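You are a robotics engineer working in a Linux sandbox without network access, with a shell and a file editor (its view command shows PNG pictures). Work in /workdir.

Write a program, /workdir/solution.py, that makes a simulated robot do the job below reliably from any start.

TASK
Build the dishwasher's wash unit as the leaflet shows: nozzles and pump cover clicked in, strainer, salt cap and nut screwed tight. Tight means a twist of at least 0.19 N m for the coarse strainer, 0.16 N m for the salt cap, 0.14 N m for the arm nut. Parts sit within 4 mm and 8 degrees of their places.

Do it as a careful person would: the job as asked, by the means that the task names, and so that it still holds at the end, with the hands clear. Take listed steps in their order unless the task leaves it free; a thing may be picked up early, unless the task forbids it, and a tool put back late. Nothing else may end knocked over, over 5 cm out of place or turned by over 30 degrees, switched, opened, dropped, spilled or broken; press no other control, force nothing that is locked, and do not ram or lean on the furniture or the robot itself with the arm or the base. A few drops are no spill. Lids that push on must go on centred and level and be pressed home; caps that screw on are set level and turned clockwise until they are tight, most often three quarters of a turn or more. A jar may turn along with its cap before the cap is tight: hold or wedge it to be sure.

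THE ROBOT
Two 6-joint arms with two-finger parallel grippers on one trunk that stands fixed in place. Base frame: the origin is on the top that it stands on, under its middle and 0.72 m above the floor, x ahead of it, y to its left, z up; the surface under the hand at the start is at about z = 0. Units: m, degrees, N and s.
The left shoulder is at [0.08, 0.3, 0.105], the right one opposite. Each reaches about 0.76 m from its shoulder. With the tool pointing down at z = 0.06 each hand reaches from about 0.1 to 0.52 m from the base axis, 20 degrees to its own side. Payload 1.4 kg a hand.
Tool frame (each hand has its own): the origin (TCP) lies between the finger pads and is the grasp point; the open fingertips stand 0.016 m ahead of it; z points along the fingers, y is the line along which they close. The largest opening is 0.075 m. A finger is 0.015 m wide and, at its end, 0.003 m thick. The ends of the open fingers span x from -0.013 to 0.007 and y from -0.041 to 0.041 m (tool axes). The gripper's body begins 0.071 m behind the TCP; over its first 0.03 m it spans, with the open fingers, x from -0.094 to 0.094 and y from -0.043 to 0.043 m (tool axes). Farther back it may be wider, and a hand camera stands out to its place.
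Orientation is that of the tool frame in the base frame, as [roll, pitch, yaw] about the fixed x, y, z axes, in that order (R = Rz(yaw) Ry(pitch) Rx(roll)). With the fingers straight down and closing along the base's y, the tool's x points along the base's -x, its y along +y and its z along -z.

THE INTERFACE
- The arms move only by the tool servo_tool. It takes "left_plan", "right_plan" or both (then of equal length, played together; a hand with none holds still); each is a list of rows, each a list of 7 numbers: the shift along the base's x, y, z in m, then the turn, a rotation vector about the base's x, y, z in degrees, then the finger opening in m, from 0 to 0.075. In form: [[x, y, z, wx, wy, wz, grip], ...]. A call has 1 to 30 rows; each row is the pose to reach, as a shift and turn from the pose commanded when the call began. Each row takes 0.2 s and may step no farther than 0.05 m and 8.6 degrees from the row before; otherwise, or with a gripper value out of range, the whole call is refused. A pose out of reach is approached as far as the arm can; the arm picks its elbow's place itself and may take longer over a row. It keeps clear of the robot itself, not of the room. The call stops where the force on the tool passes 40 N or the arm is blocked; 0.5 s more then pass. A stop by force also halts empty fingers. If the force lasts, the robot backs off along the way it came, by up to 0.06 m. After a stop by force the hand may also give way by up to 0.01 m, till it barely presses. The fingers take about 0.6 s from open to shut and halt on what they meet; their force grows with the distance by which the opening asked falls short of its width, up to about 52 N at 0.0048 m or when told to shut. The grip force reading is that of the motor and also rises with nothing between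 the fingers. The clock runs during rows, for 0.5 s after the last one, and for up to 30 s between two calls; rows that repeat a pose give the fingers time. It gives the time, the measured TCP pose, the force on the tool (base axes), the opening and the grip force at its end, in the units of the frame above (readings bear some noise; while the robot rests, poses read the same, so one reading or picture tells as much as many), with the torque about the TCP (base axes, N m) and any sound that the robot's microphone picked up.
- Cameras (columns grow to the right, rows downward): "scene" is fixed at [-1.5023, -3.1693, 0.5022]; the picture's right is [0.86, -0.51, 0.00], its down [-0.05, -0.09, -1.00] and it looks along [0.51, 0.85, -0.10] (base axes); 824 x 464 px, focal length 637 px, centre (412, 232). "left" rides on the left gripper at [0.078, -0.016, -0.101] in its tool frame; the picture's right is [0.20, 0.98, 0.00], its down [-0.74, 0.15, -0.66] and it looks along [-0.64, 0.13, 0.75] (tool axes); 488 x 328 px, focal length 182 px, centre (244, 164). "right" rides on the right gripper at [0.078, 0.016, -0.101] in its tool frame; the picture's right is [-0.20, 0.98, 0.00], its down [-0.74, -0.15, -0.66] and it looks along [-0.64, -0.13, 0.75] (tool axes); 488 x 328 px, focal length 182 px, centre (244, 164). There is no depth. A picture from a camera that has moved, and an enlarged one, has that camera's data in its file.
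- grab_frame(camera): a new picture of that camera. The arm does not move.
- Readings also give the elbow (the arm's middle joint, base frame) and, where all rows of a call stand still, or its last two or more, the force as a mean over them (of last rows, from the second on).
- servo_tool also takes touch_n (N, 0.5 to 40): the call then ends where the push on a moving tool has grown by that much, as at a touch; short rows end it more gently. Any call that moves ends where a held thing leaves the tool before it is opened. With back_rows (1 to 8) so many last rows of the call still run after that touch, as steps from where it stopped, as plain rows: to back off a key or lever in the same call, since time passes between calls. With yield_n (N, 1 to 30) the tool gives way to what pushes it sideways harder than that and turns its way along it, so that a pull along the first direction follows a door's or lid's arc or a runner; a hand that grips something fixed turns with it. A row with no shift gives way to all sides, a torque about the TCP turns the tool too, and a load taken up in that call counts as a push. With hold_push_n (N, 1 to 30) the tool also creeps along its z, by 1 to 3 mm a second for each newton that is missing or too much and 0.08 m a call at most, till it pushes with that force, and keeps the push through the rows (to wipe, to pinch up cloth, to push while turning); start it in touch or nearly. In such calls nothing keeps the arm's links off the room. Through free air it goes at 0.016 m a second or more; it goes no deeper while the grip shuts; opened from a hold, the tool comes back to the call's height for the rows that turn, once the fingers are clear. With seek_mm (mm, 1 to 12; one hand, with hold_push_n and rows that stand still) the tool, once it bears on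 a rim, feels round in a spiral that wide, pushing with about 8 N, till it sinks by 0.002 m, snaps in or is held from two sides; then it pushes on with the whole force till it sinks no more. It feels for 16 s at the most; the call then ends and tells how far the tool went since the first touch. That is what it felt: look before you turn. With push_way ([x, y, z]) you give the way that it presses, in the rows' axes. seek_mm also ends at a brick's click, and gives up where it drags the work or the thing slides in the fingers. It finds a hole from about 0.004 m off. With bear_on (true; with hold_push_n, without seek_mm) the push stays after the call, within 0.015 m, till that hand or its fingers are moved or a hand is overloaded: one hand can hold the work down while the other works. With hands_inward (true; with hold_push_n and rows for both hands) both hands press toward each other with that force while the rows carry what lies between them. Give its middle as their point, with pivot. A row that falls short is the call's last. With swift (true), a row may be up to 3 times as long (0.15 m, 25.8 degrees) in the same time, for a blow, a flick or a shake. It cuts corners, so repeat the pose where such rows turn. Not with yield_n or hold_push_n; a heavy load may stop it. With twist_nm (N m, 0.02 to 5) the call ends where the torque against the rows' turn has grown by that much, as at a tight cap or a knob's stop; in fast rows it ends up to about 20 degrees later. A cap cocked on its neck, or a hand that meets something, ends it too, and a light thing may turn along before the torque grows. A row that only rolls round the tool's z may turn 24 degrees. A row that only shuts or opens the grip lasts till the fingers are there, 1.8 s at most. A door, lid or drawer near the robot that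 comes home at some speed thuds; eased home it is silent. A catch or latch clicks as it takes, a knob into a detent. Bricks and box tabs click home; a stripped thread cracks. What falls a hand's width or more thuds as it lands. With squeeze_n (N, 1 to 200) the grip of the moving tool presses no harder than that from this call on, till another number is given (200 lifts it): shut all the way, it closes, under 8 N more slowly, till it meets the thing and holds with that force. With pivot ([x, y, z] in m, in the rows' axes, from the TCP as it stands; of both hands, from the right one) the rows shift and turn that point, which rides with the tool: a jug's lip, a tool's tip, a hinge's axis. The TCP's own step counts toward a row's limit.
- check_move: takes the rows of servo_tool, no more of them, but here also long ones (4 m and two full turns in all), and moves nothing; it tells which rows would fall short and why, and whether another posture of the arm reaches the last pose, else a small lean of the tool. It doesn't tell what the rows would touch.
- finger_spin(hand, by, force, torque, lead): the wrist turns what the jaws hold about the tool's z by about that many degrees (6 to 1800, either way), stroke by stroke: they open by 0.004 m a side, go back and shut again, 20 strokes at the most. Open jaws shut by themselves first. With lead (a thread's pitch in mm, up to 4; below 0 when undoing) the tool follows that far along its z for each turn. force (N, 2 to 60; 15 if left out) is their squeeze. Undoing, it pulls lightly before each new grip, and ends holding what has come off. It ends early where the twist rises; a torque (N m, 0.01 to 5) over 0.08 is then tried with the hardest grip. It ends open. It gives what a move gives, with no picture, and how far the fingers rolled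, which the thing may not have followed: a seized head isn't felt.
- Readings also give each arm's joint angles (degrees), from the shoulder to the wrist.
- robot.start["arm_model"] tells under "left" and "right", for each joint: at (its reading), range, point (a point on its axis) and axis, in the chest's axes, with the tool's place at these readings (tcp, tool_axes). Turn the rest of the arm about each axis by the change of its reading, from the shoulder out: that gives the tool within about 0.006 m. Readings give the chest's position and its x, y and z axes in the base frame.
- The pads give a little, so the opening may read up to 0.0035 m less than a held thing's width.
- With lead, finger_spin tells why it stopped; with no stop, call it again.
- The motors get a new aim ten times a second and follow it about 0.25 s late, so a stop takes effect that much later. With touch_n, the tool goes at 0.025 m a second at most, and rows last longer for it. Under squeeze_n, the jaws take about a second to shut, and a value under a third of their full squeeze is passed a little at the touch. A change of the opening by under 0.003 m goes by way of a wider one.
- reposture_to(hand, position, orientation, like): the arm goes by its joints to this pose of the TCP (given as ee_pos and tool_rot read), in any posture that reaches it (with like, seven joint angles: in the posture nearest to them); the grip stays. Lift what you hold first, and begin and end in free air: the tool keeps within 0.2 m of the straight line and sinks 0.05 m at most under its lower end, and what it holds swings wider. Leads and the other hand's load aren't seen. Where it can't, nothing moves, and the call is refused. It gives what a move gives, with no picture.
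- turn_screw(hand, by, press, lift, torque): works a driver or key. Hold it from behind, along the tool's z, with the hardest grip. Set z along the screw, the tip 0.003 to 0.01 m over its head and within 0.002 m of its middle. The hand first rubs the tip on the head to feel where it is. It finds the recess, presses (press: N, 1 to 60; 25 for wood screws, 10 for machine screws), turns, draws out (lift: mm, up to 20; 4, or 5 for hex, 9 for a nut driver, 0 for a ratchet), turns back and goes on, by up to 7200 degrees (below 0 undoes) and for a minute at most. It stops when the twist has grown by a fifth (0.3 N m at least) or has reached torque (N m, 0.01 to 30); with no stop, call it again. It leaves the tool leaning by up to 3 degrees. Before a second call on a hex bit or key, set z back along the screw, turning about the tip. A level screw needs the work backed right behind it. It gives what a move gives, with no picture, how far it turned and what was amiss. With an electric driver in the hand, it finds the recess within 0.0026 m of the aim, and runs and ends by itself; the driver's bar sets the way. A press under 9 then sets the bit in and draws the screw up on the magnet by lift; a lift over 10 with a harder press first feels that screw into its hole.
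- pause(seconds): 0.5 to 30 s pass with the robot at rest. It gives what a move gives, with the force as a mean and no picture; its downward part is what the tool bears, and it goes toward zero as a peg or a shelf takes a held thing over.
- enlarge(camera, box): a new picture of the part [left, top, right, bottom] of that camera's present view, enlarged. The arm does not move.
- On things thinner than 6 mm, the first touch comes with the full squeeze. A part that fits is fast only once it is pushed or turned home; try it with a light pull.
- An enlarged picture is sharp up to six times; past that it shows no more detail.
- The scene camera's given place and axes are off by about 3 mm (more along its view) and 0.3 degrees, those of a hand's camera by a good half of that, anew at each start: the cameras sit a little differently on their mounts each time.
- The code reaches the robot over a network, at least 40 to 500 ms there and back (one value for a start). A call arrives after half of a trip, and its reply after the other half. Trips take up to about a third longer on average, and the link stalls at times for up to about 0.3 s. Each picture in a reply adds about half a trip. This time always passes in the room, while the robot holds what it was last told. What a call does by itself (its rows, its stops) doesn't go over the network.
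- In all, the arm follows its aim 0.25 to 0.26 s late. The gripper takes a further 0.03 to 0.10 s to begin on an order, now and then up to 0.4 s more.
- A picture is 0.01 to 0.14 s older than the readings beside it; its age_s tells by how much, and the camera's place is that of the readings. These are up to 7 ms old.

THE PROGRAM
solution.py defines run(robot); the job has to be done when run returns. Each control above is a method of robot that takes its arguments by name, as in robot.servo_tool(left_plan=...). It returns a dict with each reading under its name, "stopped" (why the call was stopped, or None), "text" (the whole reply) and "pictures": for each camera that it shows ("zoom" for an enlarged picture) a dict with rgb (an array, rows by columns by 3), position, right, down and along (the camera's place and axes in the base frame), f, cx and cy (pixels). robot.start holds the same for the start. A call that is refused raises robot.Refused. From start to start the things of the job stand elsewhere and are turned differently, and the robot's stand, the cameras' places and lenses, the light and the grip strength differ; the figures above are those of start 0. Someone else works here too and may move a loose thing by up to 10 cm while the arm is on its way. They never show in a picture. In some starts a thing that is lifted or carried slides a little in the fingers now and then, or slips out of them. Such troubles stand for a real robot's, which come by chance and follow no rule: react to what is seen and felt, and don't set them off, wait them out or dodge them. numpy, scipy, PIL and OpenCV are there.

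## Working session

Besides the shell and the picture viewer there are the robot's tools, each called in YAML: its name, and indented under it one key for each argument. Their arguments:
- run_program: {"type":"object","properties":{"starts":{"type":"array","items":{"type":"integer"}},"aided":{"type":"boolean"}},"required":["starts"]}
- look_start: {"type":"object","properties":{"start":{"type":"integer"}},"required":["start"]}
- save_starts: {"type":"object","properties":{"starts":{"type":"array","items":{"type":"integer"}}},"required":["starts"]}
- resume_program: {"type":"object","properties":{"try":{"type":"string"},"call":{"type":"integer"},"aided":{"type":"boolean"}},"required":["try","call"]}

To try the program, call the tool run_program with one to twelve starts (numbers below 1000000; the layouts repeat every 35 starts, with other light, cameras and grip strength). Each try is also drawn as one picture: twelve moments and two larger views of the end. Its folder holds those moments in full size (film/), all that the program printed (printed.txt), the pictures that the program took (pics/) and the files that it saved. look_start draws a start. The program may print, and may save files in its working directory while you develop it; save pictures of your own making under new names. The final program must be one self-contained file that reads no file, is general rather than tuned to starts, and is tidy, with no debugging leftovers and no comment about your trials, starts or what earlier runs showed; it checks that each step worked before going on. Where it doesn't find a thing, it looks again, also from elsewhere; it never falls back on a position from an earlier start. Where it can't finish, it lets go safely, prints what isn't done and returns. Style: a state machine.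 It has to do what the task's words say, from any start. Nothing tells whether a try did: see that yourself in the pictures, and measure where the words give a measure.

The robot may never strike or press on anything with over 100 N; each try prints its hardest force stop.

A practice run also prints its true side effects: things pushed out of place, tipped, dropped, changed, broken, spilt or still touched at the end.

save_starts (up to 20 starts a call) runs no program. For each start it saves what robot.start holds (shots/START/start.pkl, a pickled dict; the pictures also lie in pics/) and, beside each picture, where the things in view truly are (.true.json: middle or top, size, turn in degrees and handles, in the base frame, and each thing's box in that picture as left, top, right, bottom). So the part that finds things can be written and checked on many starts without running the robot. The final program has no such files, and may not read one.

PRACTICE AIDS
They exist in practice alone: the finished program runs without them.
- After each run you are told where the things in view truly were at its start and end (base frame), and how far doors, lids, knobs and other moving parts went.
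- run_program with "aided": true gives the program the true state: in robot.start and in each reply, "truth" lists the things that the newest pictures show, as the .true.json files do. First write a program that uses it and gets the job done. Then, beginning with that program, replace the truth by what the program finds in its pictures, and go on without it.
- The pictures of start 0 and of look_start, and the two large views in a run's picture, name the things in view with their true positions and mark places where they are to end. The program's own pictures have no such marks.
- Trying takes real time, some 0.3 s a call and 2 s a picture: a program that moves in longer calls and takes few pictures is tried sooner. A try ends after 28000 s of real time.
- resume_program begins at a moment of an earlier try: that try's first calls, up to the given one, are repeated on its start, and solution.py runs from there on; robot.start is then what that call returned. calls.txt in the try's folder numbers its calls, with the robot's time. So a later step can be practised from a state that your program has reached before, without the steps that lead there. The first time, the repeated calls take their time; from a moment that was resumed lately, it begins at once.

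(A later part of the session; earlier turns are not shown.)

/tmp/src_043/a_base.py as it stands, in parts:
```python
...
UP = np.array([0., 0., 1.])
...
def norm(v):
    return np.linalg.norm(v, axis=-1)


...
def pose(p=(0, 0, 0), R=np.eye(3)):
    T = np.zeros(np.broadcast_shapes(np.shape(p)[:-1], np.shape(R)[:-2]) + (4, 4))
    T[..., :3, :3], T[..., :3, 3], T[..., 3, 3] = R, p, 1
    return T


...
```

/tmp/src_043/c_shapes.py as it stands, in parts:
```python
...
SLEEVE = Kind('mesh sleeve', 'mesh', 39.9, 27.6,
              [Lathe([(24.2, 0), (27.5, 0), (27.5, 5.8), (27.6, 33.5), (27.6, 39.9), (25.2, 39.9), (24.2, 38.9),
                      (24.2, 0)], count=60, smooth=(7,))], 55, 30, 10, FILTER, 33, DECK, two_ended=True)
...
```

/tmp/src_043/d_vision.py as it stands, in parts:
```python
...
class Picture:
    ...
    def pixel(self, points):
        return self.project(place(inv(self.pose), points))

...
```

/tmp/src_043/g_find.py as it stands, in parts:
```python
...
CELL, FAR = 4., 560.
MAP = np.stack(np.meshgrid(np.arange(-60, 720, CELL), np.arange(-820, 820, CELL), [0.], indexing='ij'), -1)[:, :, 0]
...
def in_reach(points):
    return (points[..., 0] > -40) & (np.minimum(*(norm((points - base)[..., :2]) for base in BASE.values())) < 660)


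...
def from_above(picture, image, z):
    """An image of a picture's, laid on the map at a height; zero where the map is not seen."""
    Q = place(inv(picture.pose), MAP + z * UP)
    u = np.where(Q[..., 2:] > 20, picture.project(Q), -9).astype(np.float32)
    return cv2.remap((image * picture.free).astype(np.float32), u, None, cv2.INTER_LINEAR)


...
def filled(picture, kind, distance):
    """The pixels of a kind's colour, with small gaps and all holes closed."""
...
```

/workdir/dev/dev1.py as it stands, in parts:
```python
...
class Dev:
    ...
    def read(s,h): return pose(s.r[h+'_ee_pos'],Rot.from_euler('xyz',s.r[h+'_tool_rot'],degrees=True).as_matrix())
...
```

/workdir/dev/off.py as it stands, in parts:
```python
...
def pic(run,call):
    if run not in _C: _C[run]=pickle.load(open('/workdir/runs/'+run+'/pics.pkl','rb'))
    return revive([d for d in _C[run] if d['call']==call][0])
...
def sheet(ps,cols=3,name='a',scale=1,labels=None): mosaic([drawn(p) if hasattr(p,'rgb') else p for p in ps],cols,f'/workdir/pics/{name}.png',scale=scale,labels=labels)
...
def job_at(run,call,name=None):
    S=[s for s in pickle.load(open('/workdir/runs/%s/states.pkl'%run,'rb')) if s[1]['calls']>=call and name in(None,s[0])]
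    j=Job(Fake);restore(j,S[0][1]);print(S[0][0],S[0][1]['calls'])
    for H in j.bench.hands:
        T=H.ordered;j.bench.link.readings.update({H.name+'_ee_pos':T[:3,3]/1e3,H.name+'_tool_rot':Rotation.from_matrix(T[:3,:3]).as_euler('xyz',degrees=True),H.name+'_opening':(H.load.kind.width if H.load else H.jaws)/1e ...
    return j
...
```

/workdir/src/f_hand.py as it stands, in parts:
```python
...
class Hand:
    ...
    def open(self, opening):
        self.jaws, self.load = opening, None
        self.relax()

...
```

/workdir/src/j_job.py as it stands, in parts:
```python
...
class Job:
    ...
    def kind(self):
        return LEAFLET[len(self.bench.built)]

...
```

```bash
cd /workdir; cat src/f_hand.py src/e_plan.py
```

```text
# ---------------------------------------------------------------- the hands

CLEAR_SIGHT = unit(np.array([0, -.49, 1]))  # in the camera's frame, away from the fingers
SAFE_HEIGHT = 165.


class Trouble(Exception):
    """A step did not go as meant."""


class Astray(Trouble):
    """The plate is not where it was."""


class OutOfReach(Trouble):
    """The robot would not let an arm take a pose."""


class Link:
    """The robot, its newest readings and whether it has heard a click that no pop has undone."""

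    def __init__(self, robot):
        self.robot, self.readings, self.clicked = robot, robot.start, False
        self.calls, self.pictures, self.truth = 0, [], {}  #dbg

    def call(self, name, **arguments):
        try:
            reply = getattr(self.robot, name)(**arguments)
        except self.robot.Refused as refusal:
            raise Trouble(f'{name} was refused: {refusal}')
        if 'left_ee_pos' in reply:
            self.readings = reply
        for sound in re.findall(r'snap|click|pop', ' '.join(re.findall(r'heard:.*', reply['text']))):
            self.clicked = sound != 'pop'
        watch(self, name, arguments, reply)  #dbg
        return reply


class Hand:
    def __init__(self, name, link, calibration):
        self.name, self.link, self.calibration = name, link, calibration
        self.jaws = FULL_OPENING
        self.load, self.held = None, None
        self.wood = USUAL_WOOD
        self.ordered = self.read_pose  # the soft arm stands off this pose by what pushes on it
        self.setbacks = []  # tool poses at which something went wrong

    def reading(self, what):
        return self.link.readings[f'{self.name}_{what}']

    @property
    def read_pose(self):
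        R = Rotation.from_euler('xyz', self.reading('tool_rot'), degrees=True).as_matrix()
        return pose(1e3 * np.array(self.reading('ee_pos')), R)

    @property
    def q(self):
        return solve(pose(-BASE[self.name]) @ self.read_pose)

    @property
    def tool(self):
        return self.calibration.tool(self.name, self.q)

    @property
    def opening(self):
        return 1e3 * self.reading('opening')

    @property
    def push(self):
        """The upward force on the tool."""
        return self.link.readings.get(f'{self.name}_mean force', self.reading('wrist_force'))[2]

    @property
    def carried(self):
        """The pose of what it holds."""
        return self.tool @ self.held

    @property
    def dropped(self):
        return self.load is not None and self.opening < self.load.kind.width / 2

    def mind_load(self):
        if self.dropped:
            raise Trouble(f'the {self.load.kind.name} slipped out')

    def grips(self, kind):
        return self.jaws == 0 and -5 < self.opening - kind.width < 2.5

    def balls(self, opening=None):
        if self.load is None:
            return hand_balls(self.name, self.opening if opening is None else opening)
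        return np.vstack([hand_balls(self.name, self.load.kind.width), load_balls(self.load.kind, self.held)])

    def as_read(self, poses):
        q = self.calibration.joints(self.name, np.array(poses))
        if np.isnan(q).any():
            raise Trouble('a pose is out of reach')
        return pose(BASE[self.name]) @ chain(q)[2]

    def rows(self, poses, origin, opening):
        shifts, turns = (poses[:, :3, 3] - origin[:3, 3]) / 1e3, turn_of(poses[:, :3, :3] @ origin[:3, :3].T)
        for before, vector in zip(turns, turns[1:]):
            if norm(vector - before) > 180:
                vector -= 360 * unit(vector)
        return {self.name + '_plan': np.c_[shifts, turns, np.full(len(poses), opening / 1e3)].tolist()}

    def follow(self, poses, step=46., hold=0, slackly=False, **options):
        """Runs through tool poses in rows no longer than step; whether a stop that was asked for ended it.

        It starts from where the tool is and so keeps up any push; slackly, from where the tool was sent.
        """
        origin = self.ordered if slackly else self.read_pose
        path, turn_step = [origin], 17 if options.get('swift') else 8.2
        for T in self.as_read(poses):
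            last = path[-1]
            count = max(norm(T[:3, 3] - last[:3, 3]) / step, norm(turn_of(T[:3, :3] @ last[:3, :3].T)) / turn_step)
            path += list(between(last, T, max(1, int(np.ceil(count)))))
        path, stopped = np.array(path[1:] + path[-1:] * hold), None
        while len(path) and not stopped:
            reply = self.link.call('servo_tool', **self.rows(path[:30], origin, self.jaws), **options)
            stopped, end, path = reply['stopped'], path[:30][-1], path[30:]
            turned = turn(turn_of(end[:3, :3] @ origin[:3, :3].T @ self.ordered[:3, :3]))
            self.ordered, origin = pose((self.ordered + end - origin)[:3, 3], turned), end
            if stopped or max(map(float, re.findall(r'short by ([\d.]+) m', reply['text'])), default=0) > .012:
                self.ordered = origin = self.read_pose
                if not stopped and len(path):
                    stopped = 'stopped short of a pose that the arm cannot take'
            strained(self)  #dbg
        if stopped and 'left the tool' in stopped:
            self.link.call('pause', seconds=1)
        self.mind_load()
        if stopped and 'amount asked' not in stopped:
            raise Trouble(f'the {self.name} hand was {stopped}')
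        return bool(stopped)

    def settle(self, T, across=.7, along=1.4, tries=3):
        """Nudges the free tool till it stands within these distances of T, or is plainly held up."""
        for _ in range(tries):
            way, strain = (T - self.tool)[:3, 3], (self.ordered - self.read_pose)[:3, 3]
            if (norm(way[:2]) > across or abs(way[2]) > along) and strain @ unit(way) < 9:
                self.follow([T])
                log('  settle', (self.tool - T)[:3, 3], 'strain %.1f' % (strain @ unit(way)))  #dbg

    def relax(self, T=None):
        """Takes back all push, and rests at T or where it is."""
        self.follow([self.tool if T is None else T], step=15, hold=1, slackly=True)

    def shut(self, squeeze):
        self.jaws = 0
        self.follow([self.tool], squeeze_n=squeeze)

    def open(self, opening):
        self.jaws, self.load = opening, None
        self.relax()

    def allowed(self, poses, opening):
        """Whether the robot would let the arm take these poses, coming from where it is."""
        way = self.sweep(self.tool, poses[0])
        way = np.concatenate([way[::len(way) // 20 + 2], poses])
        text = self.link.call('check_move', **self.rows(self.as_read(way), self.ordered, opening))['text']
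        short = re.search(r'fall short:([^(]*)', text)
        if short: log('not allowed', len(way), text[:200])  #dbg
        return not short or max(map(int, re.findall(r'\d+', short[1])), default=0) <= len(way) - len(poses)

    def snap(self, point=None, size=None):
        """A picture; with a point, an enlarged one that spans `size` round it."""
        if point is None:
            reply = self.link.call('grab_frame', camera=self.name)
        else:
            Q = place(inv(self.calibration.camera(self.name, self.q)), point)
            depth = max(Q[2], 1)
            span = np.clip(size * FOCAL * norm(Q) / depth ** 2, 55, FRAME[1]) * FRAME / FRAME[1]
            corner = np.clip(FRAME / 2 + FOCAL * Q[:2] / depth - span / 2, 0, FRAME - span)
            reply = self.link.call('enlarge', camera=self.name, box=np.r_[corner, corner + span].astype(int).tolist())
        self.mind_load()
        picture = Picture(next(iter(reply['pictures'].values())), self.name, self.opening, self.calibration)
        if point is None:
            self.wood = wood_shade(picture, self.wood)
        picture.wood = self.wood
        keep(self.link, picture)  #dbg
        return picture

    def lookout(self, inward, radius, z):
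        """The steepest tool pose at a place given by the arm's swing toward the other arm, radius and height."""
        point = BASE[self.name] + rot(2, -inward if self.name == 'left' else inward) @ [radius, 0, z]
        poses = aimed(self.name, point, np.arange(4, 60, 2.))
        return poses[np.argmax(slack(self.calibration.joints(self.name, poses)) > 4)]

    def watching(self, point, distance, elevation, yaw):
        """A tool pose, over everything on the table, that shows a point well; None if there is none."""
        R = rot(2, yaw) @ aimed(self.name, point, np.arange(-30, 80, 2.))[:, :3, :3]
        sight = R @ MOUNT[self.name][:3, :3] @ CLEAR_SIGHT
        poses = pose(point - distance * sight - R @ MOUNT[self.name][:3, 3], R)
        fit = (slack(self.calibration.joints(self.name, poses)) > 3) & (poses[:, 2, 3] > SAFE_HEIGHT)
        fit &= norm((poses[:, :3, 3] - BASE[self.name])[:, :2]) > 150
        return poses[fit][abs(angle(-sight[fit], UP) + elevation - 90).argmin()] if fit.any() else None

    def raised(self, T, z, radius=0):
        """T taken up to a height and out to a radius, leaning outward as far as the reach needs."""
        offset = (T[:3, 3] - BASE[self.name]) * [1, 1, 0]
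        way = unit(offset) * max(0, radius - norm(offset)) + UP * max(0, z - T[2, 3])
        leans = np.arange(0, 60, 3.)[:, None] * np.cross(unit(offset), UP)
        poses = pose(T[:3, 3] + way, turn(leans) @ T[:3, :3])
        free = slack(self.calibration.joints(self.name, poses))
        return poses[np.argmax(free >= 3)] if way.any() and free.max() >= 3 else T

    def sweep(self, A, B):
        """Poses from A to B with all joints turning evenly, about a row apart."""
        qa, qb = self.calibration.joints(self.name, np.array([A, B]))
        if np.isnan(qa + qb).any():
            raise Trouble('a pose is out of reach')
        fine = self.calibration.tool(self.name, np.linspace(qa, qb, 80))
        steps = twist_of(inv(fine[:-1]) @ fine[1:])
        rows = np.r_[0, np.cumsum(np.maximum(norm(steps[:, :3]) / 42, norm(steps[:, 3:]) / 7.6))]
        t = np.interp(np.linspace(0, rows[-1], int(rows[-1]) + 2)[1:], rows, np.linspace(0, 1, 80))
        return self.calibration.tool(self.name, qa + t[:, None] * (qb - qa))

    def route(self, goal, room, opening=None):
        """The best way to a pose and by how much it is worse than its ends: up, across and down again.

        Where no such way is good, its corners are shifted about at random for a better one.
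        """
        start, balls = self.tool, self.balls(opening)
        ends = room.cost(self.name, np.array([start, goal]), balls, -10).max()

        def rated(A, B):
            try:
                path = ([] if A is start else [A]) + list(self.sweep(A, B)) + ([] if B is goal else [goal])
            except Trouble:
                return UNFIT, A, B, [goal]
            counts = [max(3, int(norm((P - Q)[:3, 3]) / 14)) for P, Q in zip([start, *path], path)]
            dense = np.concatenate([between(P, Q, n) for P, Q, n in zip([start, *path], path, counts)])
            away = np.minimum(norm(dense[:, :3, 3] - start[:3, 3]), norm(dense[:, :3, 3] - goal[:3, 3])) // 25
            costs = [room.cost(self.name, dense[away.clip(0, 2) == k], balls + [0, 0, 0, 5 * k, 0], -10)
                     for k in range(3)]
            return np.concatenate(costs).max() - ends + len(dense) / 60, A, B, path

        heights = [0] + [z for z in range(70, 260, 30) if z > min(start[2, 3], goal[2, 3])]
        close = min(norm((T[:3, 3] - BASE[self.name])[:2]) for T in (start, goal)) < 220
        best = min((rated(self.raised(start, z, radius), self.raised(goal, z, radius))
                    for z in heights for radius in (0, 180, 250)[:1 + 2 * close]), key=lambda option: option[0])
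        rng = np.random.default_rng(0)
        for trial in range(150 * (len(room.obstacles) > 12)):
            if best[0] < 4 + trial / 25:
                break
            corners, k = list(best[1:3]), trial % 2
            base = (start, goal)[k] if rng.random() < .3 else corners[k]
            shift = rng.normal(size=6) * [40, 40, 40, 14, 14, 14] * rng.uniform(.3, 1.5)
            corners[k] = pose(base[:3, 3] + shift[:3], turn(shift[3:]) @ base[:3, :3])
            best = min(best, rated(*corners), key=lambda option: option[0])
        return best[0], best[3]

    def travel(self, goal, room, opening=None):
        cost, path = self.route(goal, room, opening)
        if cost > 6: log('travel', self.name, 'cost %.1f' % cost, 'top %.0f' % max(T[2, 3] for T in path))  #dbg
        if opening is not None:
            self.jaws = opening
        self.follow(path, hold=1, slackly=True)
        if norm((goal - self.tool)[:3, 3]) > 6:
            log('arrived off', (self.tool - goal)[:3, 3], self.reading('wrist_force'))  #dbg
            if norm(np.array(self.reading('wrist_force'))) > 8:
                self.relax()
                raise Trouble(f'the {self.name} hand met something on its way')
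            self.ordered = self.read_pose


# ---------------------------------------------------------------- room to move

FULL_OPENING = 75.
ROBOT_BLOCKS = [(0, 0, 0, 0, 56, 0, 85), (-15, 0, 0, 0, 30, 0, 700)]
ROBOT_BLOCKS += [(x, y, *row) for x, y, _ in BASE.values()
                 for row in ((42, 106, 0, 0, 36), (0, 0, 68, 62, 122), (0, 0, 50, 0, 165))]
UNFIT = 1e3


def hand_balls(hand, opening):
    """The hand as balls in the tool's frame: x, y, z, radius and the clearance wanted."""
    balls = []
    for z in 16, 11, 4, -5, -15, -25, -35, -45, -53:
        back = np.interp(z, [-51, -45, -33, 16], [-94, -72, -52, -2.5])
        thickness = np.interp(z, [-55, -15, 16], [24, 6.5, 2.5])
        wanted = np.interp(z, [-45, -10, 16], [12, 6, 3.5])
        balls += [(x, side * (opening / 2 + y), z, 0, wanted) for side in (1, -1)
                  for x in np.linspace(back, 7.5, int((7.5 - back) / 13) + 2) for y in (0, thickness)]
    balls += [(x, y, -75, 11, 12) for x in np.linspace(-88, -1, 7) for y in np.linspace(-39, 39, 6)]
    balls += [(-44, 0, z, 32, 14) for z in (-105, -135, -165)]
    y = MOUNT[hand][1, 3]
    balls += [(85, y, -109, 19, 14)] + [(x, y * x / 85, -117, 10, 14) for x in np.linspace(-10, 65, 6)]
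    return np.array(balls)


def load_balls(kind, held):
    """A held part as balls in the tool's frame."""
    if kind is WASH_ARM:
        points, radius = [(x, y, 7) for x in np.linspace(-173, 173, 25) for y in (-11, 11) if abs(x) > 40], 7
    else:
        radius = min(kind.radius, kind.height / 2, 8)
        ring = rot(2, np.arange(0, 360, 36.)) @ [kind.radius - radius, 0, 0]
        points = np.vstack([ring + UP * z for z in (radius, kind.height - radius)])
    return np.c_[place(held, points), np.tile([radius, 10], (len(points), 1))]


def sideways(points, rows):
    """From points (..., 3) to the obstacles' outlines, below zero inside; the obstacles make the last axis."""
    points, rows = points[..., None].astype(np.float32), rows.astype(np.float32).T
    x, y, c, s = points[..., 0, :] - rows[0], points[..., 1, :] - rows[1], np.cos(rows[2] * RAD), np.sin(rows[2] * RAD)
    u, v = abs(c * x + s * y) - rows[3], abs(c * y - s * x) - rows[4]
    return np.hypot(u.clip(0), v.clip(0)) + np.maximum(u, v).clip(None, 0) - rows[5]


def distances(points, rows):
    side, z = sideways(points, rows), points[..., 2:]
    height = np.float32(np.maximum(z - rows[:, 7], np.where(rows[:, 6] > 30, rows[:, 6], -99) - z))
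    return np.hypot(side.clip(0), height.clip(0)) + np.maximum(side, height).clip(None, 0)


def from_segment(points, a, b):
    way = (b - a)[..., None, :]
    off = points - a[..., None, :]
    return norm(off - ((off * way).sum(-1) / (way * way).sum(-1)).clip(0, 1)[..., None] * way)


def tightness(clear, wanted):
    """Cost of a clearance: nothing beyond twice what is wanted, steep past the touch."""
    share = clear / wanted
    return .1 * (2 - share).clip(0) + wanted * (1 - share).clip(0) ** 2 + 4 * (-clear).clip(0)


def shunning(poses, T):
    """Cost of being near a pose at which something went wrong."""
    apart = (poses - T)[..., :3, :]
    return 5 * np.exp(-(norm(apart[..., 3]) / 50) ** 2 - (apart[..., :3] ** 2).sum((-2, -1)) / .5)


class Room:
    """The obstacles as now known. Past the patch of table that the kit covers, nothing is known."""

    def __init__(self, calibration, obstacles, patch, setbacks=()):
        self.calibration, self.obstacles, self.setbacks = calibration, obstacles, setbacks
        self.fence = ConvexHull(patch).equations

    def outside(self, points):
        return (points[..., :2] @ self.fence[:, :2].T + self.fence[:, 2]).max(-1)

    def cost(self, hand, poses, balls, spare=1):
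        """How bad each tool pose is, by joint limits, clearances and reaching into the unknown."""
        shape, poses = poses.shape[:-2], poses.reshape(-1, 4, 4)
        q = self.calibration.joints(hand, poses)
        free = slack(q)
        costs = np.where(free > spare, 3 * (1 - free / 12).clip(0) ** 2 + .3 * (1 - free / 40).clip(0), UNFIT)
        costs += (spare > 0) * ((50 - np.nan_to_num(q[:, 2])).clip(0) / 10) ** 2  # a straight arm moves unevenly
        fit = np.flatnonzero(costs < UNFIT)
        for k in np.array_split(fit, len(fit) // 100 + 1) if len(fit) else ():
            costs[k] += self.crowding(hand, poses[k], q[k], balls)
        costs += sum(shunning(poses, T) for T in self.setbacks)
        return costs.clip(None, UNFIT).reshape(shape)

    def screening(self, eyes, point, size):
        """Cost of looking from each eye at a thing of some size, by the obstacles in the way."""
        rows = self.obstacles[(sideways(point, self.obstacles) < 160) & (self.obstacles[:, 7] > point[2] + 5)]
        t = np.linspace(.2, .9, 8)
        clear = distances(point + t[:, None] * (eyes - point)[:, None], rows).min(-1, initial=99)
        return 4 * (1 - (clear / ((1 - t) * size / 2 + 4)).min(1)).clip(0, 2)

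    def crowding(self, hand, poses, q, balls):
        joints, link, _ = chain(q + self.calibration.joint_error(hand, q))
        joints = place(self.calibration.stand(hand), joints)
        shoulder, elbow, wrist, roll = np.moveaxis(joints, 1, 0)
        points = place(poses, balls[:, :3])
        cost = tightness(from_segment(points, shoulder, elbow) - balls[:, 3] - 44, 14).max(1)
        arm = np.stack([wrist, roll, roll + 72 * link[:, :, 2], (elbow + 3 * wrist) / 4], 1)
        points = np.concatenate([points, arm], 1)
        radii, wanted = np.r_[balls[:, 3], [36] * 4], np.r_[balls[:, 4], [20] * 4]
        cost += tightness(points[..., 2] - radii, wanted).max(1)
        reach = norm(points[..., :2] - poses[:, None, :2, 3]).max() + 30
        near = self.obstacles[sideways(poses[:, :3, 3], self.obstacles).min(0) < reach + 30]
        low = points[..., 2].min(0) - radii < near[:, 7, None] + 2 * wanted
        for row, k in zip(near, low):
            if k.any():
                cost += tightness(distances(points[:, k], row[None])[..., 0] - radii[k], wanted[k]).max(1)
        height = points[..., 2] - radii
        beyond = self.outside(points) + radii - np.interp(height, [0, 125, 170, 300], [25, 30, 80, 130])
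        return cost + (beyond.max(1).clip(0) / 25) ** 2
```

```bash
cd /workdir; cat src/i_grasps.py; cat src/a_base.py | sed -n 1,103p
```

```text
# ---------------------------------------------------------------- the choice of grasps

TIP, FINGER_WAY = np.array([2.5, 0, 16]), np.array([-.37, 0, -.93])
STEP = 7.5
HEADINGS = np.arange(0, 360, STEP)
LEANS = np.r_[-180:-60:STEP, -60:60:5., 60:180:STEP]
HOVER, OVER_MOUTH = 30., 13.
REGRASP, TURNING, HOPELESS = 4., 2.5, 60.  # costs


@dataclass
class Plan:
    cost: float
    part: Part
    hand: Hand
    grips: np.ndarray
    onward: np.ndarray  # cost of the rest of the way, by grip
    hole: float
    rest: np.ndarray  # where it is put down to be grasped anew, if it cannot go to its seat at once
    grip: np.ndarray


def grips(kind, leans=LEANS):
    """Tool poses in a part's frame, by their lean from its axis; it may be grasped from any heading with each."""
    if kind.width < 1.5 * kind.radius:  # held by a knob, the fingers have to clear the flange under it
        leans = leans[(leans >= -60) & (leans < 100)]
    R = rot(1, -leans) @ DOWN
    heights = np.interp(abs(leans), [42, 48, 60, 120], np.broadcast_to(kind.grip_at, 3)[[0, 1, 1, 2]])
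    depths = kind.depth * np.interp(abs(leans), [20, 50, 90, 130], [1, .6, 1.1, .6])
    return pose(heights[:, None] * UP - (R @ (TIP + depths[:, None] * FINGER_WAY)[..., None])[..., 0], R)


def arm_grips(offsets):
    return np.concatenate([pose([x, 0, 0]) @ grips(WASH_ARM, LEANS[abs(LEANS) < 50]) for x in offsets])


def spun(T, headings=HEADINGS):
    return T @ pose(R=rot(2, headings))


def flipped(kind, T):
    return T @ about(kind.middle, rot(0, 180))


def sides(kind, T):
    """The poses that a part at T might as well be said to have."""
    if kind is WASH_ARM:
        return spun(T, np.array([0, 180]))
    ends = [T, flipped(kind, T)] if kind.two_ended and abs(T[2, 2]) < .6 else [T]
    return np.concatenate([spun(end, HEADINGS + bearing(end[2, :2])) for end in ends])


def hovering(T):
    """The pose from which the open hand slides down to T."""
    y = T[..., :3, 1]
    return pose(HOVER * unit(UP - y * y[..., 2:])) @ T


def longest_run(good):
    """The first and last of the longest unbroken range of HEADINGS that are good."""
    count = np.arange(2 * len(good))
    runs = (count - np.maximum.accumulate(np.where(np.tile(good, 2), -1, count))).clip(None, len(good))
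    return STEP * (runs.argmax() - runs.max() + 1), STEP * runs.argmax()


def stroke_range(costs):
    return longest_run(costs < costs.min() + 2)


class Planner:
    def __init__(self, bench):
        self.bench = bench

    def working(self, hand, room, kind, poses, above, elevation, balls=None):
        """Cost of the open hand at poses and above them, where its camera should look down steeply enough."""
        balls = hand_balls(hand.name, kind.gape) if balls is None else balls
        costs, steep = np.full(poses.shape[:-2], UNFIT), poses[..., 2, 2] < -.45
        costs[steep] = room.cost(hand.name, poses[steep], balls)
        fair = costs < HOPELESS
        sight = place(above[fair], MOUNT[hand.name][:3, 3]) - place(poses[fair], TIP)
        costs[fair] += room.cost(hand.name, above[fair], balls) + (
            (angle(sight, UP) + elevation - 90).clip(0) / 12) ** 2
        return costs

    def picking(self, hand, part, T, options):
        """Tool poses and their costs for a part at T, by grip and side."""
        kind, room = part.kind, self.bench.room(hand, part)
        poses, middle = sides(kind, T) @ options[:, None], place(T, kind.middle)
        sunk = np.clip(self.bench.floor(middle) + kind.rise(T[:3, 2]) - middle[2], 0, 3) * (kind is not WASH_ARM)
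        grounded = pose(sunk * UP) @ poses
        costs = self.working(hand, room, kind, grounded, hovering(grounded), 30)
        eyes = place(hovering(poses[costs < HOPELESS]), MOUNT[hand.name][:3, 3])
        costs[costs < HOPELESS] += room.screening(eyes, middle, kind.size)
        return poses, costs

    def seating(self, hand, part, seat, options, headings=HEADINGS):
        """Cost of bringing a part home, by grip and heading."""
        kind, room = part.kind, self.bench.room(hand, part)
        placed = spun(pose(UP * kind.drop) @ seat, headings)
        poses = placed @ options[:, None]
        above = pose(UP * (kind.mouth + OVER_MOUTH - kind.home - kind.drop)) @ poses
        costs = self.working(hand, room, kind, poses, above, 35)
        leans = angle(options[:, :3, 2], -UP)[:, None]
        costs += (leans / 32) ** 2 + (leans / 34) ** 6 if kind in HOLES else (leans / 45) ** 2
        if kind is WASH_ARM:
            yaws = bearing(placed[:, :3, 0]) - bearing(self.bench.calibration.plate()[:, 0])
            costs += self.arm_crowding(yaws) + abs(wrap(yaws, 180)) / 90 + abs(place(options, TIP)[:, :1]) / 10
            costs += sum(self.overhang(yaws, other) / 5 for other in self.bench.loose if other.kind in (WASHER, NUT))
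        return costs

    def arm_crowding(self, yaws):
        """Cost of the wash arm on the spindle at these yaws, by its nearness to the robot."""
        balls = load_balls(WASH_ARM, pose(UP * WASH_ARM.home))
        points = place(spun(self.bench.calibration.plate(), yaws), balls[:, :3])
        return tightness(distances(points, blocks(np.eye(4), ROBOT_BLOCKS)).min((1, 2)) - balls[0, 3], 10)

    def overhang(self, yaws, part):
        """Cost of the wash arm on the spindle at these yaws, by how it keeps a hand from a loose part."""
        x, y, _ = place(inv(spun(self.bench.calibration.plate(), yaws)), part.middle).T
        return 10 * (1 - np.hypot((abs(x) - 170).clip(0), y) / 105).clip(0) ** 2

    def seat_table(self, part, hole, options):
        """Least cost of seating a part, by hand and grip."""
        costs = np.array([self.seating(hand, part, self.bench.seat(part.kind, hole), options)
                          for hand in self.bench.hands])
        if part.kind.torque:
            return np.apply_along_axis(lambda row: row.min() + 90 / (20 + np.ptp(stroke_range(row))), 2, costs)
        return costs.min(2)

    def rest_table(self, part, T, options):
        return np.array([self.picking(hand, part, T, options)[1].min(1) for hand in self.bench.hands])

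    def spots(self, part, hands, count):
        """Free and level places that these hands reach well."""
        grid, rows = MAP[::4, ::4].reshape(-1, 3), self.bench.obstacles((part,))
        apart, flat = sideways(grid, rows) - part.kind.size / 2, rows[:, 7] < 10
        clear = apart[:, ~flat].min(1)
        level = ((apart[:, flat] > 10) | (apart[:, flat] < -10 - part.kind.size)).all(1)
        radii = np.array([norm(grid - BASE[hand.name]) for hand in hands])
        costs = (((radii - 320).clip(0) / 100) ** 2 + ((240 - radii).clip(0) / 50) ** 2).sum(0)
        costs += 3 * (1 - clear / 90).clip(0) ** 2
        costs[~level | (clear < 15) | (self.bench.room(hands[0]).outside(grid) > -50)] = UNFIT
        chosen = []
        while len(chosen) < count and costs.min() < UNFIT:
            spot = grid[costs.argmin()]
            chosen.append(spot + UP * self.bench.floor(spot))
            costs[norm(grid - spot) < 60] = UNFIT
        return chosen

    def plan(self, kind):
        """The cheapest start toward the next seat for a part of this kind."""
        hands = self.bench.hands
        options = arm_grips((0, 18, -18)) if kind is WASH_ARM else grips(kind)
        parts, holes = [part for part in self.bench.loose if part.kind is kind], self.bench.free_holes(kind)
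        for part in list(parts):
            begun = self.bench.hole_under(kind, part.pose)
            parts, holes = (parts, holes) if begun is None else ([part], [begun])
        tables = [(self.rest_table(part, part.pose, options), part) for part in parts]
        here, part = min(tables, key=lambda entry: entry[0].min())
        tables = [(self.seat_table(part, hole, options), hole) for hole in holes]
        seat, hole = min(tables, key=lambda entry: min((here + entry[0]).min(), entry[0].min() + REGRASP + 2))
        first, last = (hands[table.min(1).argmin()] for table in (here, seat))
        rests, tables, onward, via = [], [], seat, seat[None]
        for extra in self.rests(part, first, last) if kind is not WASH_ARM else ():
            if (here + onward).min() < here.min() + seat.min() + REGRASP * (1 + bool(rests)) + 1 + 2 * bool(rests):
                break
            extra = [T for T in extra if norm((T - part.pose)[:3, 3]) > 30 or angle(T[:3, 2], part.pose[:3, 2]) > 25]
            rests += extra
            tables += [self.rest_table(part, T, options) for T in extra]
            for _ in range(3 * bool(rests)):
                via = np.array([seat] + [table + (table + onward).min() + REGRASP for table in tables])
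                onward = via.min(0)
        way, hand, grip = np.unravel_index((here + via).argmin(), via.shape)
        rest = rests[way - 1] if way else None
        return Plan((here + via).min(), part, hands[hand], options, via[way, hand], hole, rest, options[grip])

    def rests(self, part, first, last):
        """Poses to put a part down in: upright between the hands; near the first one, also lying; as it lies now."""
        yield [pose(spot) for spot in self.spots(part, [first, last], 4)]
        spots, kind, tilt = self.spots(part, [first], 2), part.kind, angle(part.pose[:3, 2], UP)

        def lying(tilt, step):
            return [pose(spot + UP * kind.rise(R[:, 2]), R) @ pose(-kind.middle) for spot in spots
                    for R in rot(2, bearing(spot - BASE[first.name]) + np.arange(0, 360, step)) @ rot(1, tilt)]

        yield [pose(spot) for spot in spots + self.spots(part, [last], 2)] + lying(kind.lies, 45)
        if tilt > kind.lies + 15:
            yield lying(tilt, 45 if tilt < 165 else 360)

    def any_rest(self, hand):
        """The pose in which a hand can best put down what it holds."""
        part, grip = hand.load, inv(hand.held)[None]
        groups = self.rests(part, hand, hand) if part.kind is not WASH_ARM else ()
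        rests = [part.pose] + [T for group in groups for T in group]
        return min(rests, key=lambda T: self.picking(hand, part, T, grip)[1].min() + 3 * (T[2, 2] < .9))

    def free_yaws(self):
        """The yaws to which the wash arm can be spun without meeting the robot."""
        yaws = self.bench.arm_yaw + np.arange(-180, 181, STEP)
        costs, middle = self.arm_crowding(yaws), len(yaws) // 2
        free = costs < max(.5, costs[middle] + .01)
        return yaws[middle - free[middle::-1].cumprod().sum() + 1:middle + free[middle:].cumprod().sum()]

    def hole_costs(self, hand, kind, yaws):
        """Cost of bringing a hand to each free hole for a nozzle, by the wash arm's yaw."""
        bench, options = self.bench, grips(kind, np.arange(-10, 41, 12.5))
        holes = pose([(hole, 0, kind.mouth + OVER_MOUTH) for hole in bench.free_holes(kind)])
        poses = spun((spun(bench.calibration.plate(), yaws)[:, None] @ holes)[:, :, None], HEADINGS[::4])
        poses = poses[:, :, None] @ options[:, None]
        costs = bench.room(hand, WASH_ARM, *HOLES).cost(hand.name, poses, hand_balls(hand.name, kind.gape))
        return (2 * costs + (angle(poses[..., :3, 2], -UP) / 30) ** 2).min((2, 3)).clip(None, REGRASP + 3)

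    def better_yaw(self, plan):
        """A yaw of the fitted wash arm that makes a part much easier to fetch and to seat, or None."""
        kind, yaws = plan.part.kind, self.free_yaws()
        if self.bench.hole_under(kind, plan.part.pose) is not None:
            return None
        turns = abs(yaws - self.bench.arm_yaw)
        costs = self.overhang(yaws, plan.part)[:, None]
        if kind in HOLES:
            costs = costs + self.hole_costs(plan.hand, kind, yaws)
        others = sum(self.overhang(yaws, part) for part in self.bench.loose) / 5
        best = (costs.mean(1) + others + turns / 180).argmin()
        return yaws[best] if costs[best].min() + TURNING < costs[turns.argmin()].min() else None

    def turning(self, yaw):
        """The hand and tool poses that spin the wash arm toward a yaw, as far as one grasp can."""
        bench, choices = self.bench, []
        yaws = np.linspace(bench.arm_yaw, yaw, int(abs(yaw - bench.arm_yaw) / STEP) + 2)
        options = arm_grips((0, 67, -67, 105, -105, 143, -143))
        options = np.concatenate(spun(pose(UP * (WASH_ARM.home + 2)), np.array([0, 180]))[:, None] @ options)
        poses = spun(bench.calibration.plate(), yaws) @ options[:, None]
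        for hand in bench.hands:
            costs = self.working(hand, bench.room(hand, WASH_ARM, *HOLES), WASH_ARM, poses, hovering(poses), 30)
            totals = np.maximum.accumulate(costs, 1) + abs(yaws - yaw) / 20 + TURNING * (yaws != yaw)
            totals = totals[:, 1:] + ((angle(options[:, :3, 2], -UP) / 45) ** 2)[:, None]
            grip, end = np.unravel_index(totals.argmin(), totals.shape)
            choices.append((totals.min(), hand, poses[grip, :end + 2]))
        return min(choices, key=lambda choice: choice[0])

    def screwing(self, part):
        """The hand, grip and range of headings for the longest strokes on a part that sits on its thread."""
        options, choices = grips(part.kind, LEANS[abs(LEANS) < 50]), []
        for hand in self.bench.hands:
            poses = spun(pose(part.pose[:3, 3])) @ options[:, None]
            low = pose(UP * (part.kind.home - part.pose[2, 3])) @ poses
            costs = self.working(hand, self.bench.room(hand, part), part.kind, low, pose(UP * 5) @ poses, 0)
            for grip, row in zip(options, costs):
                last, first = stroke_range(row)
                spare = max(0, first - last - 165) / 2
                cost = row.min() + 400 / (5 + min(first - last, 165)) + (angle(grip[:3, 2], -UP) / 25) ** 2
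                choices.append((cost, hand, grip, first - spare, last + spare))
        return min(choices, key=lambda choice: choice[0])


"""Builds the dishwasher's wash unit.

Lengths are in millimetres and angles in degrees, except where the robot is called.
Poses are 4 x 4 matrices; a part's own z runs up its axis from its foot.
"""
import re
from copy import copy
from dataclasses import dataclass
from enum import Enum

import cv2
import numpy as np
from scipy.spatial import ConvexHull
from scipy.spatial.transform import Rotation

HANDS = ('left', 'right')
UP = np.array([0., 0., 1.])
RAD = np.pi / 180


# ---------------------------------------------------------------- geometry

def norm(v):
    return np.linalg.norm(v, axis=-1)


def unit(v):
    return v / np.maximum(norm(v), 1e-12)[..., None]


def angle(a, b):
    return np.arctan2(norm(np.cross(a, b)), (a * b).sum(-1)) / RAD


def bearing(v):
    return np.arctan2(v[..., 1], v[..., 0]) / RAD


def wrap(deg, period=360):
    return (deg + period / 2) % period - period / 2


def rot(axis, deg):
    c, s = np.cos(np.multiply(deg, RAD)), np.sin(np.multiply(deg, RAD))
    j, k = (axis + 1) % 3, (axis + 2) % 3
    R = np.zeros(np.shape(c) + (3, 3))
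    R[..., axis, axis] = 1
    R[..., j, j] = R[..., k, k] = c
    R[..., k, j], R[..., j, k] = s, -s
    return R


def turn(vector):
    return Rotation.from_rotvec(np.multiply(vector, RAD)).as_matrix()


def turn_of(R):
    return Rotation.from_matrix(R).as_rotvec() / RAD


def swing(a, b):
    """The least rotation that takes direction a to b."""
    return turn(unit(np.cross(a, b) + [1e-9, 0, 0]) * angle(a, b))


def pose(p=(0, 0, 0), R=np.eye(3)):
    T = np.zeros(np.broadcast_shapes(np.shape(p)[:-1], np.shape(R)[:-2]) + (4, 4))
    T[..., :3, :3], T[..., :3, 3], T[..., 3, 3] = R, p, 1
    return T


def inv(T):
    R = np.swapaxes(T[..., :3, :3], -1, -2)
    return pose(-(R @ T[..., :3, 3:])[..., 0], R)


def place(T, points):
    points = np.asarray(points, float)
    if points.ndim == 1:
        return T[..., :3, :3] @ points + T[..., :3, 3]
    return points @ np.swapaxes(T[..., :3, :3], -1, -2) + T[..., None, :3, 3]


def twist(d):
    return pose(d[..., :3], turn(d[..., 3:]))


def twist_of(T):
    return np.concatenate([T[..., :3, 3], turn_of(T[..., :3, :3])], -1)


def between(A, B, n):
    """n poses on the straight way from A (left out) to B."""
    t = np.arange(1, n + 1)[:, None] / n
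    R = turn(t * turn_of(B[:3, :3] @ A[:3, :3].T)) @ A[:3, :3]
    return pose(A[:3, 3] + t * (B[:3, 3] - A[:3, 3]), R)


def about(point, R):
    """The motion that turns by R about a point."""
    return pose(point - R @ point, R)
```

```bash
cd /workdir; cat /tmp/t16.py; cat dev/off.py; cat dev/mx.sh dev/final.sh dev/ed.py; sed -n 1,254p src/c_shapes.py | grep -n "class Kind" -A95 | head -150
```

```text
exec(open('dev/off.py').read())
run='043_start41';j=job_at(run,87,'LOCATE');ps=[pic(run,c) for c in(89,91)];ims=[]
for p in ps:
    p.calibration=j.bench.calibration
    u=p.pixel(np.array([546,646,20.]));print('wood',p.wood,u,norm(p.pose[:3,3]-[546,646,20]))
    sh=shades(p)-p.wood;x,y=u.astype(int);print(np.percentile(sh[y-12:y+12,x-12:x+12].reshape(-1,3),[10,50,90],axis=0))
    print(sightings(p,SLEEVE))
    m=filled(p,SLEEVE,330);im=p.rgb.copy();im[m>0]=im[m>0]//2+np.uint8([0,120,0]);ims+=[p.rgb,im]
print(candidates(ps,SLEEVE))
sheet(ims,2,'a',1.2)
# offline helpers: exec(open('dev/off.py').read())
import glob,pickle,sys
for _f in sorted(glob.glob('/workdir/src/[a-z]_*.py')): exec(compile(open(_f).read(),_f,'exec'))
np.set_printoptions(precision=2,suppress=True,linewidth=220)
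def log(*a): print(*[np.round(x,1) if isinstance(x,np.ndarray) else '%.2f'%x if isinstance(x,(float,np.floating)) else x for x in a])
sys.path.insert(0,'/workdir/dev')
from mos import mosaic
def revive(d):
    p=Picture.__new__(Picture);p.__dict__.update({k:v for k,v in d.items() if k not in('png','free','shape','drawn')})
    p.rgb=cv2.imdecode(d['png'],1);p.free=np.unpackbits(d['free'])[:d['shape'][0]*d['shape'][1]].reshape(d['shape']).astype(bool)
    p.smooth=cv2.GaussianBlur(p.rgb.astype(np.float32),(0,0),.6);p.directions=None;p.__dict__.setdefault("screens",[]);return p
_C={}
def pic(run,call):
    if run not in _C: _C[run]=pickle.load(open('/workdir/runs/'+run+'/pics.pkl','rb'))
    return revive([d for d in _C[run] if d['call']==call][0])
def drawn(p):
    im=p.rgb.copy()
    for U,col in zip(p.__dict__.get('drawn',[])[::-1][:3],((0,255,0),(255,0,255),(0,255,255))):
        for u in U: cv2.circle(im,(int(u[0]*16),int(u[1]*16)),10,col,-1,cv2.LINE_AA,4)
    return im
def sheet(ps,cols=3,name='a',scale=1,labels=None): mosaic([drawn(p) if hasattr(p,'rgb') else p for p in ps],cols,f'/workdir/pics/{name}.png',scale=scale,labels=labels)
LAYS=pickle.load(open('/workdir/dev/layouts.pkl','rb'))
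exec(open('/workdir/dev/laytxt.py').read())
def old(n,cal):
    L=pickle.load(open(glob.glob(f'/workdir/runs/0[01][901]_start{n}')[0]+'/log.pkl','rb'))
    ps=[Picture(list(r['pictures'].values())[0],list(r['pictures'])[0],75,cal) for k,r in L if k=='pic']
    for p in ps: p.wood=wood_shade(p)
    return ps
KN={k.name:k for k in LEAFLET}
def oldcal(n):
    cal=Calibration();cal.x,cal.P=pickle.load(open('/workdir/dev/oldcal%d.pkl'%(n%2),'rb'))[n];return cal
class Fake: start={h+k:v for h in HANDS for k,v in(('_ee_pos',[.3,0,.2]),('_tool_rot',[180,0,180]))}
_H=open('/workdir/dev/hook.py').read();_KN=KN;exec(_H[_H.index('def restore'):_H.index('_S=[]')])
def job_at(run,call,name=None):
    S=[s for s in pickle.load(open('/workdir/runs/%s/states.pkl'%run,'rb')) if s[1]['calls']>=call and name in(None,s[0])]
    j=Job(Fake);restore(j,S[0][1]);print(S[0][0],S[0][1]['calls'])
    for H in j.bench.hands:
        T=H.ordered;j.bench.link.readings.update({H.name+'_ee_pos':T[:3,3]/1e3,H.name+'_tool_rot':Rotation.from_matrix(T[:3,:3]).as_euler('xyz',degrees=True),H.name+'_opening':(H.load.kind.width if H.load else H.jaws)/1e3})
    return j
def lean(g): return angle(g[:3,2],-UP)*np.sign(g[0,2])
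#!/bin/bash
# dev build; optional args: stop after so many parts, extra experiment file
cd /workdir; (cat src/[a-z]_*.py dev/hook.py dev/laytxt.py dev/s1.py $2; echo "STOP_AFTER=${1:-99}") > solution.py; python -c "exec(open('solution.py').read())"
#!/bin/bash
# final build: no dev lines, no hook
cd /workdir; cat src/[a-z]_*.py | grep -v '#dbg$' > ${1:-solution.py}; python -c "exec(open('${1:-solution.py}').read())"; python -m pyflakes ${1:-solution.py} 2>/dev/null; awk 'length>120{print FILENAME":"FNR": "length}' ${1:-solution.py}; wc -l ${1:-solution.py}
def sub(f,a,b):
    f='/workdir/src/'+f;s=open(f).read();assert s.count(a)>=1,(f,a);open(f,'w').write(s.replace(a,b,1))
def cut(f,a,b,new):
    "replace from marker a up to (not including) marker b"
    f='/workdir/src/'+f;s=open(f).read();i=s.index(a);j=s.index(b,i+1) if b else len(s);open(f,'w').write(s[:i]+new+s[j:])
147:class Kind:
148-    name: str
149-    colour: str
150-    height: float
151-    radius: float
152-    shapes: list
153-    width: float        # between the pads
154-    grip_at: tuple      # height of the grasp on the axis; if three: from above, aslant and from its foot's side
155-    depth: float        # of the grasp from the fingertips
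156-    seat: tuple         # on the plate; None for the wash arm's holes
157-    mouth: float        # height of its foot when it meets its seat
158-    home: float         # height of its foot when it is home
159-    drop: float = 0.    # how far over home it is let go
160-    clicks: bool = False
161-    torque: float = 0.  # least twist that counts as tight, N m
162-    pitch: float = 0.
163-    turns: float = 0.   # from the start of its thread till it is tight
164-    two_ended: bool = False
165-    lies: float = 90.   # its tilt when it has fallen over
166-
167-    @property
168-    def middle(self):
169-        return UP * self.height / 2
170-
171-    @property
172-    def size(self):
173-        return max(self.height, 2 * self.radius)
174-
175-    @property
176-    def fastens(self):
177-        return self.clicks or self.torque > 0
178-
179-    @property
180-    def gape(self):
181-        """How far the fingers open for it."""
182-        return min(self.width + 16, 1.75 * self.width, 75)
183-
184-    def rise(self, axis):
185-        """The height of its middle over its lowest point when its axis points this way."""
186-        outline = np.vstack([shape.profile for shape in self.shapes if isinstance(shape, Lathe)] + [(0, self.height)])
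187-        return ((outline - [0, self.height / 2]) @ [norm(axis[:2]), -axis[2]]).max()
188-
189-
190-SLEEVE = Kind('mesh sleeve', 'mesh', 39.9, 27.6,
191-              [Lathe([(24.2, 0), (27.5, 0), (27.5, 5.8), (27.6, 33.5), (27.6, 39.9), (25.2, 39.9), (24.2, 38.9),
192-                      (24.2, 0)], count=60, smooth=(7,))], 55, 30, 10, FILTER, 33, DECK, two_ended=True)
193-IMPELLER = Kind('pump impeller', 'yellow', 27, 17,
194-                [Lathe([(0, 0), (17, 0), (17, 3), (0, 3)]),
195-                 Lathe([(6.5, 11), (6.5, 26), (5.5, 27), (0, 27)], smooth=(0,))], 13, 22, 7, PUMP, 37, DECK, lies=114)
196-CHECK_VALVE = Kind('check valve', 'red', 29, 12,
197-                   [Lathe([(0, 0), (3, 0), (4, 1), (4, 11), (12, 11), (12, 14), (11, 15), (6, 15), (6, 28), (5, 29),
198-                           (0, 29)], smooth=(2, 6, 9))], 12, 25, 6, VALVE, 35.1, 24.1, lies=54)
199-SALT_CAP = Kind('salt cap', 'green', 21, 26,
200-                [Lathe([(0, 17), (22.5, 17), (22.5, 0), (25.85, 0), (26, 19), (24, 21), (0, 21)], count=60,
201-                       smooth=(1,))], 52, (13, 13, 8), 8, SALT, 35.6, DECK, torque=.16, pitch=3, turns=2)
202-STRAINER = Kind('coarse strainer', 'black', 58.6, 29,
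203-                [Lathe([(0, 0), (22.3, 0), (23.6, 1.5), (23.6, 39), (29, 39), (29, 43), (0, 43)], count=60,
204-                       smooth=(2,))], 58, 41, 6, FILTER, 62.2, 24.2, torque=.19, pitch=4, turns=.9)
205-COVER = Kind('pump cover', 'white', 34, 27,
206-             [Lathe([(0, 30), (24.2, 30), (24.2, 0), (27, 0), (27, 31), (24, 34), (0, 34)], count=60, smooth=(1,))],
207-             54, (22, 22, 12), 10, PUMP, 32.6, DECK, clicks=True)
208-PILLAR = Kind('arm pillar', 'jet', 62.3, 13.9, tube(13.9, 8.4, 62.3, 1),
209-              27.5, 48, 10, SPINDLE, 123, DECK, two_ended=True)
210-RING = Kind('bearing ring', 'white', 8, 17, tube(17, 8.5, 8, 1), 33.5, 4.5, 5, SPINDLE, 123, 84.4, two_ended=True)
211-WASH_ARM = Kind('wash arm', 'grey', 14, 24,
212-                [Slab(ARM_OUTLINE, 0, 14, skin=1.5), bore(0, 0, 8.3, 14, 14, 32)]
213-                + [bore(x, 0, 4.1, 14, 14, 16) for x in SPRAY_HOLES + DRIVE_HOLES], 48, 7, 7, SPINDLE, 123, 92.3)
214-WASHER = Kind('thrust washer', 'yellow', 3.4, 16, tube(16, 8.5, 3.4, .8),
215-              31.5, 1.7, 4, SPINDLE, 123, 106.3, drop=5, two_ended=True)
216-NUT = Kind('arm nut', 'black', 22, 17,
217-           [Lathe([(0, 14), (8.3, 14), (8.3, 0), (16.85, 0), (17, 14.3), (15.9, 18.3), (7.6, 22), (0, 22)],
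218-                  smooth=(1, 6))],
219-           34, (11, 11, 7), 7, SPINDLE, 123, 110.6, torque=.14, pitch=2, turns=6.1)
220-SPRAY, DRIVE = (Kind(name, colour, 22, 7.5, nozzle(dot), 15, (19.8, 17.3, 12), 5, None, 106.3, 98.9, clicks=True)
221-                for name, colour, dot in (('spray nozzle', 'blue', 1.6), ('drive nozzle', 'orange', 2.8)))
222-HOLES = {SPRAY: SPRAY_HOLES, DRIVE: DRIVE_HOLES}
223-LEAFLET = [SLEEVE, IMPELLER, CHECK_VALVE, SALT_CAP, STRAINER, COVER, PILLAR, RING, WASH_ARM, WASHER, NUT,
224-           *[SPRAY] * 6, *[DRIVE] * 2]
225-SMALL_KINDS = [kind for kind in dict.fromkeys(LEAFLET) if kind is not WASH_ARM]
226-
227-
228-@dataclass(eq=False)
229-class Part:
230-    kind: Kind
231-    pose: np.ndarray
232-    trust: float = 1.
233-    eye: np.ndarray = None  # from where it was seen
234-
235-    @property
236-    def middle(self):
237-        return place(self.pose, self.kind.middle)
238-
239-    def pieces(self):
240-        return pieces(self.kind.shapes, self.pose)
241-
242-    def overlaps(self, other):
```

```bash
cd /workdir; export OMP_NUM_THREADS=1; cat > /tmp/t19.py <<'EOF'
exec(open('dev/off.py').read())
run='043_start41';j=job_at(run,87,'LOCATE');ps=[pic(run,c) for c in(89,91)];ims=[]
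def headlands(picture,kind,mask):
    flat=from_above(picture,2.*mask-1,kind.height/2);r=kind.size/2/CELL
    bump=cv2.GaussianBlur(flat,(0,0),.6*r)-cv2.GaussianBlur(flat,(0,0),1.6*r)
    peaks=(bump==cv2.dilate(bump,np.ones((7,7))))&(bump>.4)&in_reach(MAP)&(norm(MAP-picture.pose[:3,3])<FAR)
    return MAP[peaks]+UP*kind.height/2,bump[peaks],bump
for p in ps:
    p.calibration=j.bench.calibration
    m=filled(p,SLEEVE,330);P,b,B=headlands(p,SLEEVE,m);print(np.c_[P,b])
    im=p.rgb.copy();im[m>0]=im[m>0]//2+np.uint8([0,120,0])
    for x in P: cv2.circle(im,tuple(p.pixel(x).astype(int)),5,(255,0,0),2)
    ims+=[p.rgb,im]
sheet(ims,2,'a',1.2)
EOF
python /tmp/t19.py
```

```text
LOCATE 87
[[448.   708.    19.95   0.78]
 [536.   644.    19.95   0.76]]
[[432.   704.    19.95   0.79]
 [536.   644.    19.95   0.77]]
```

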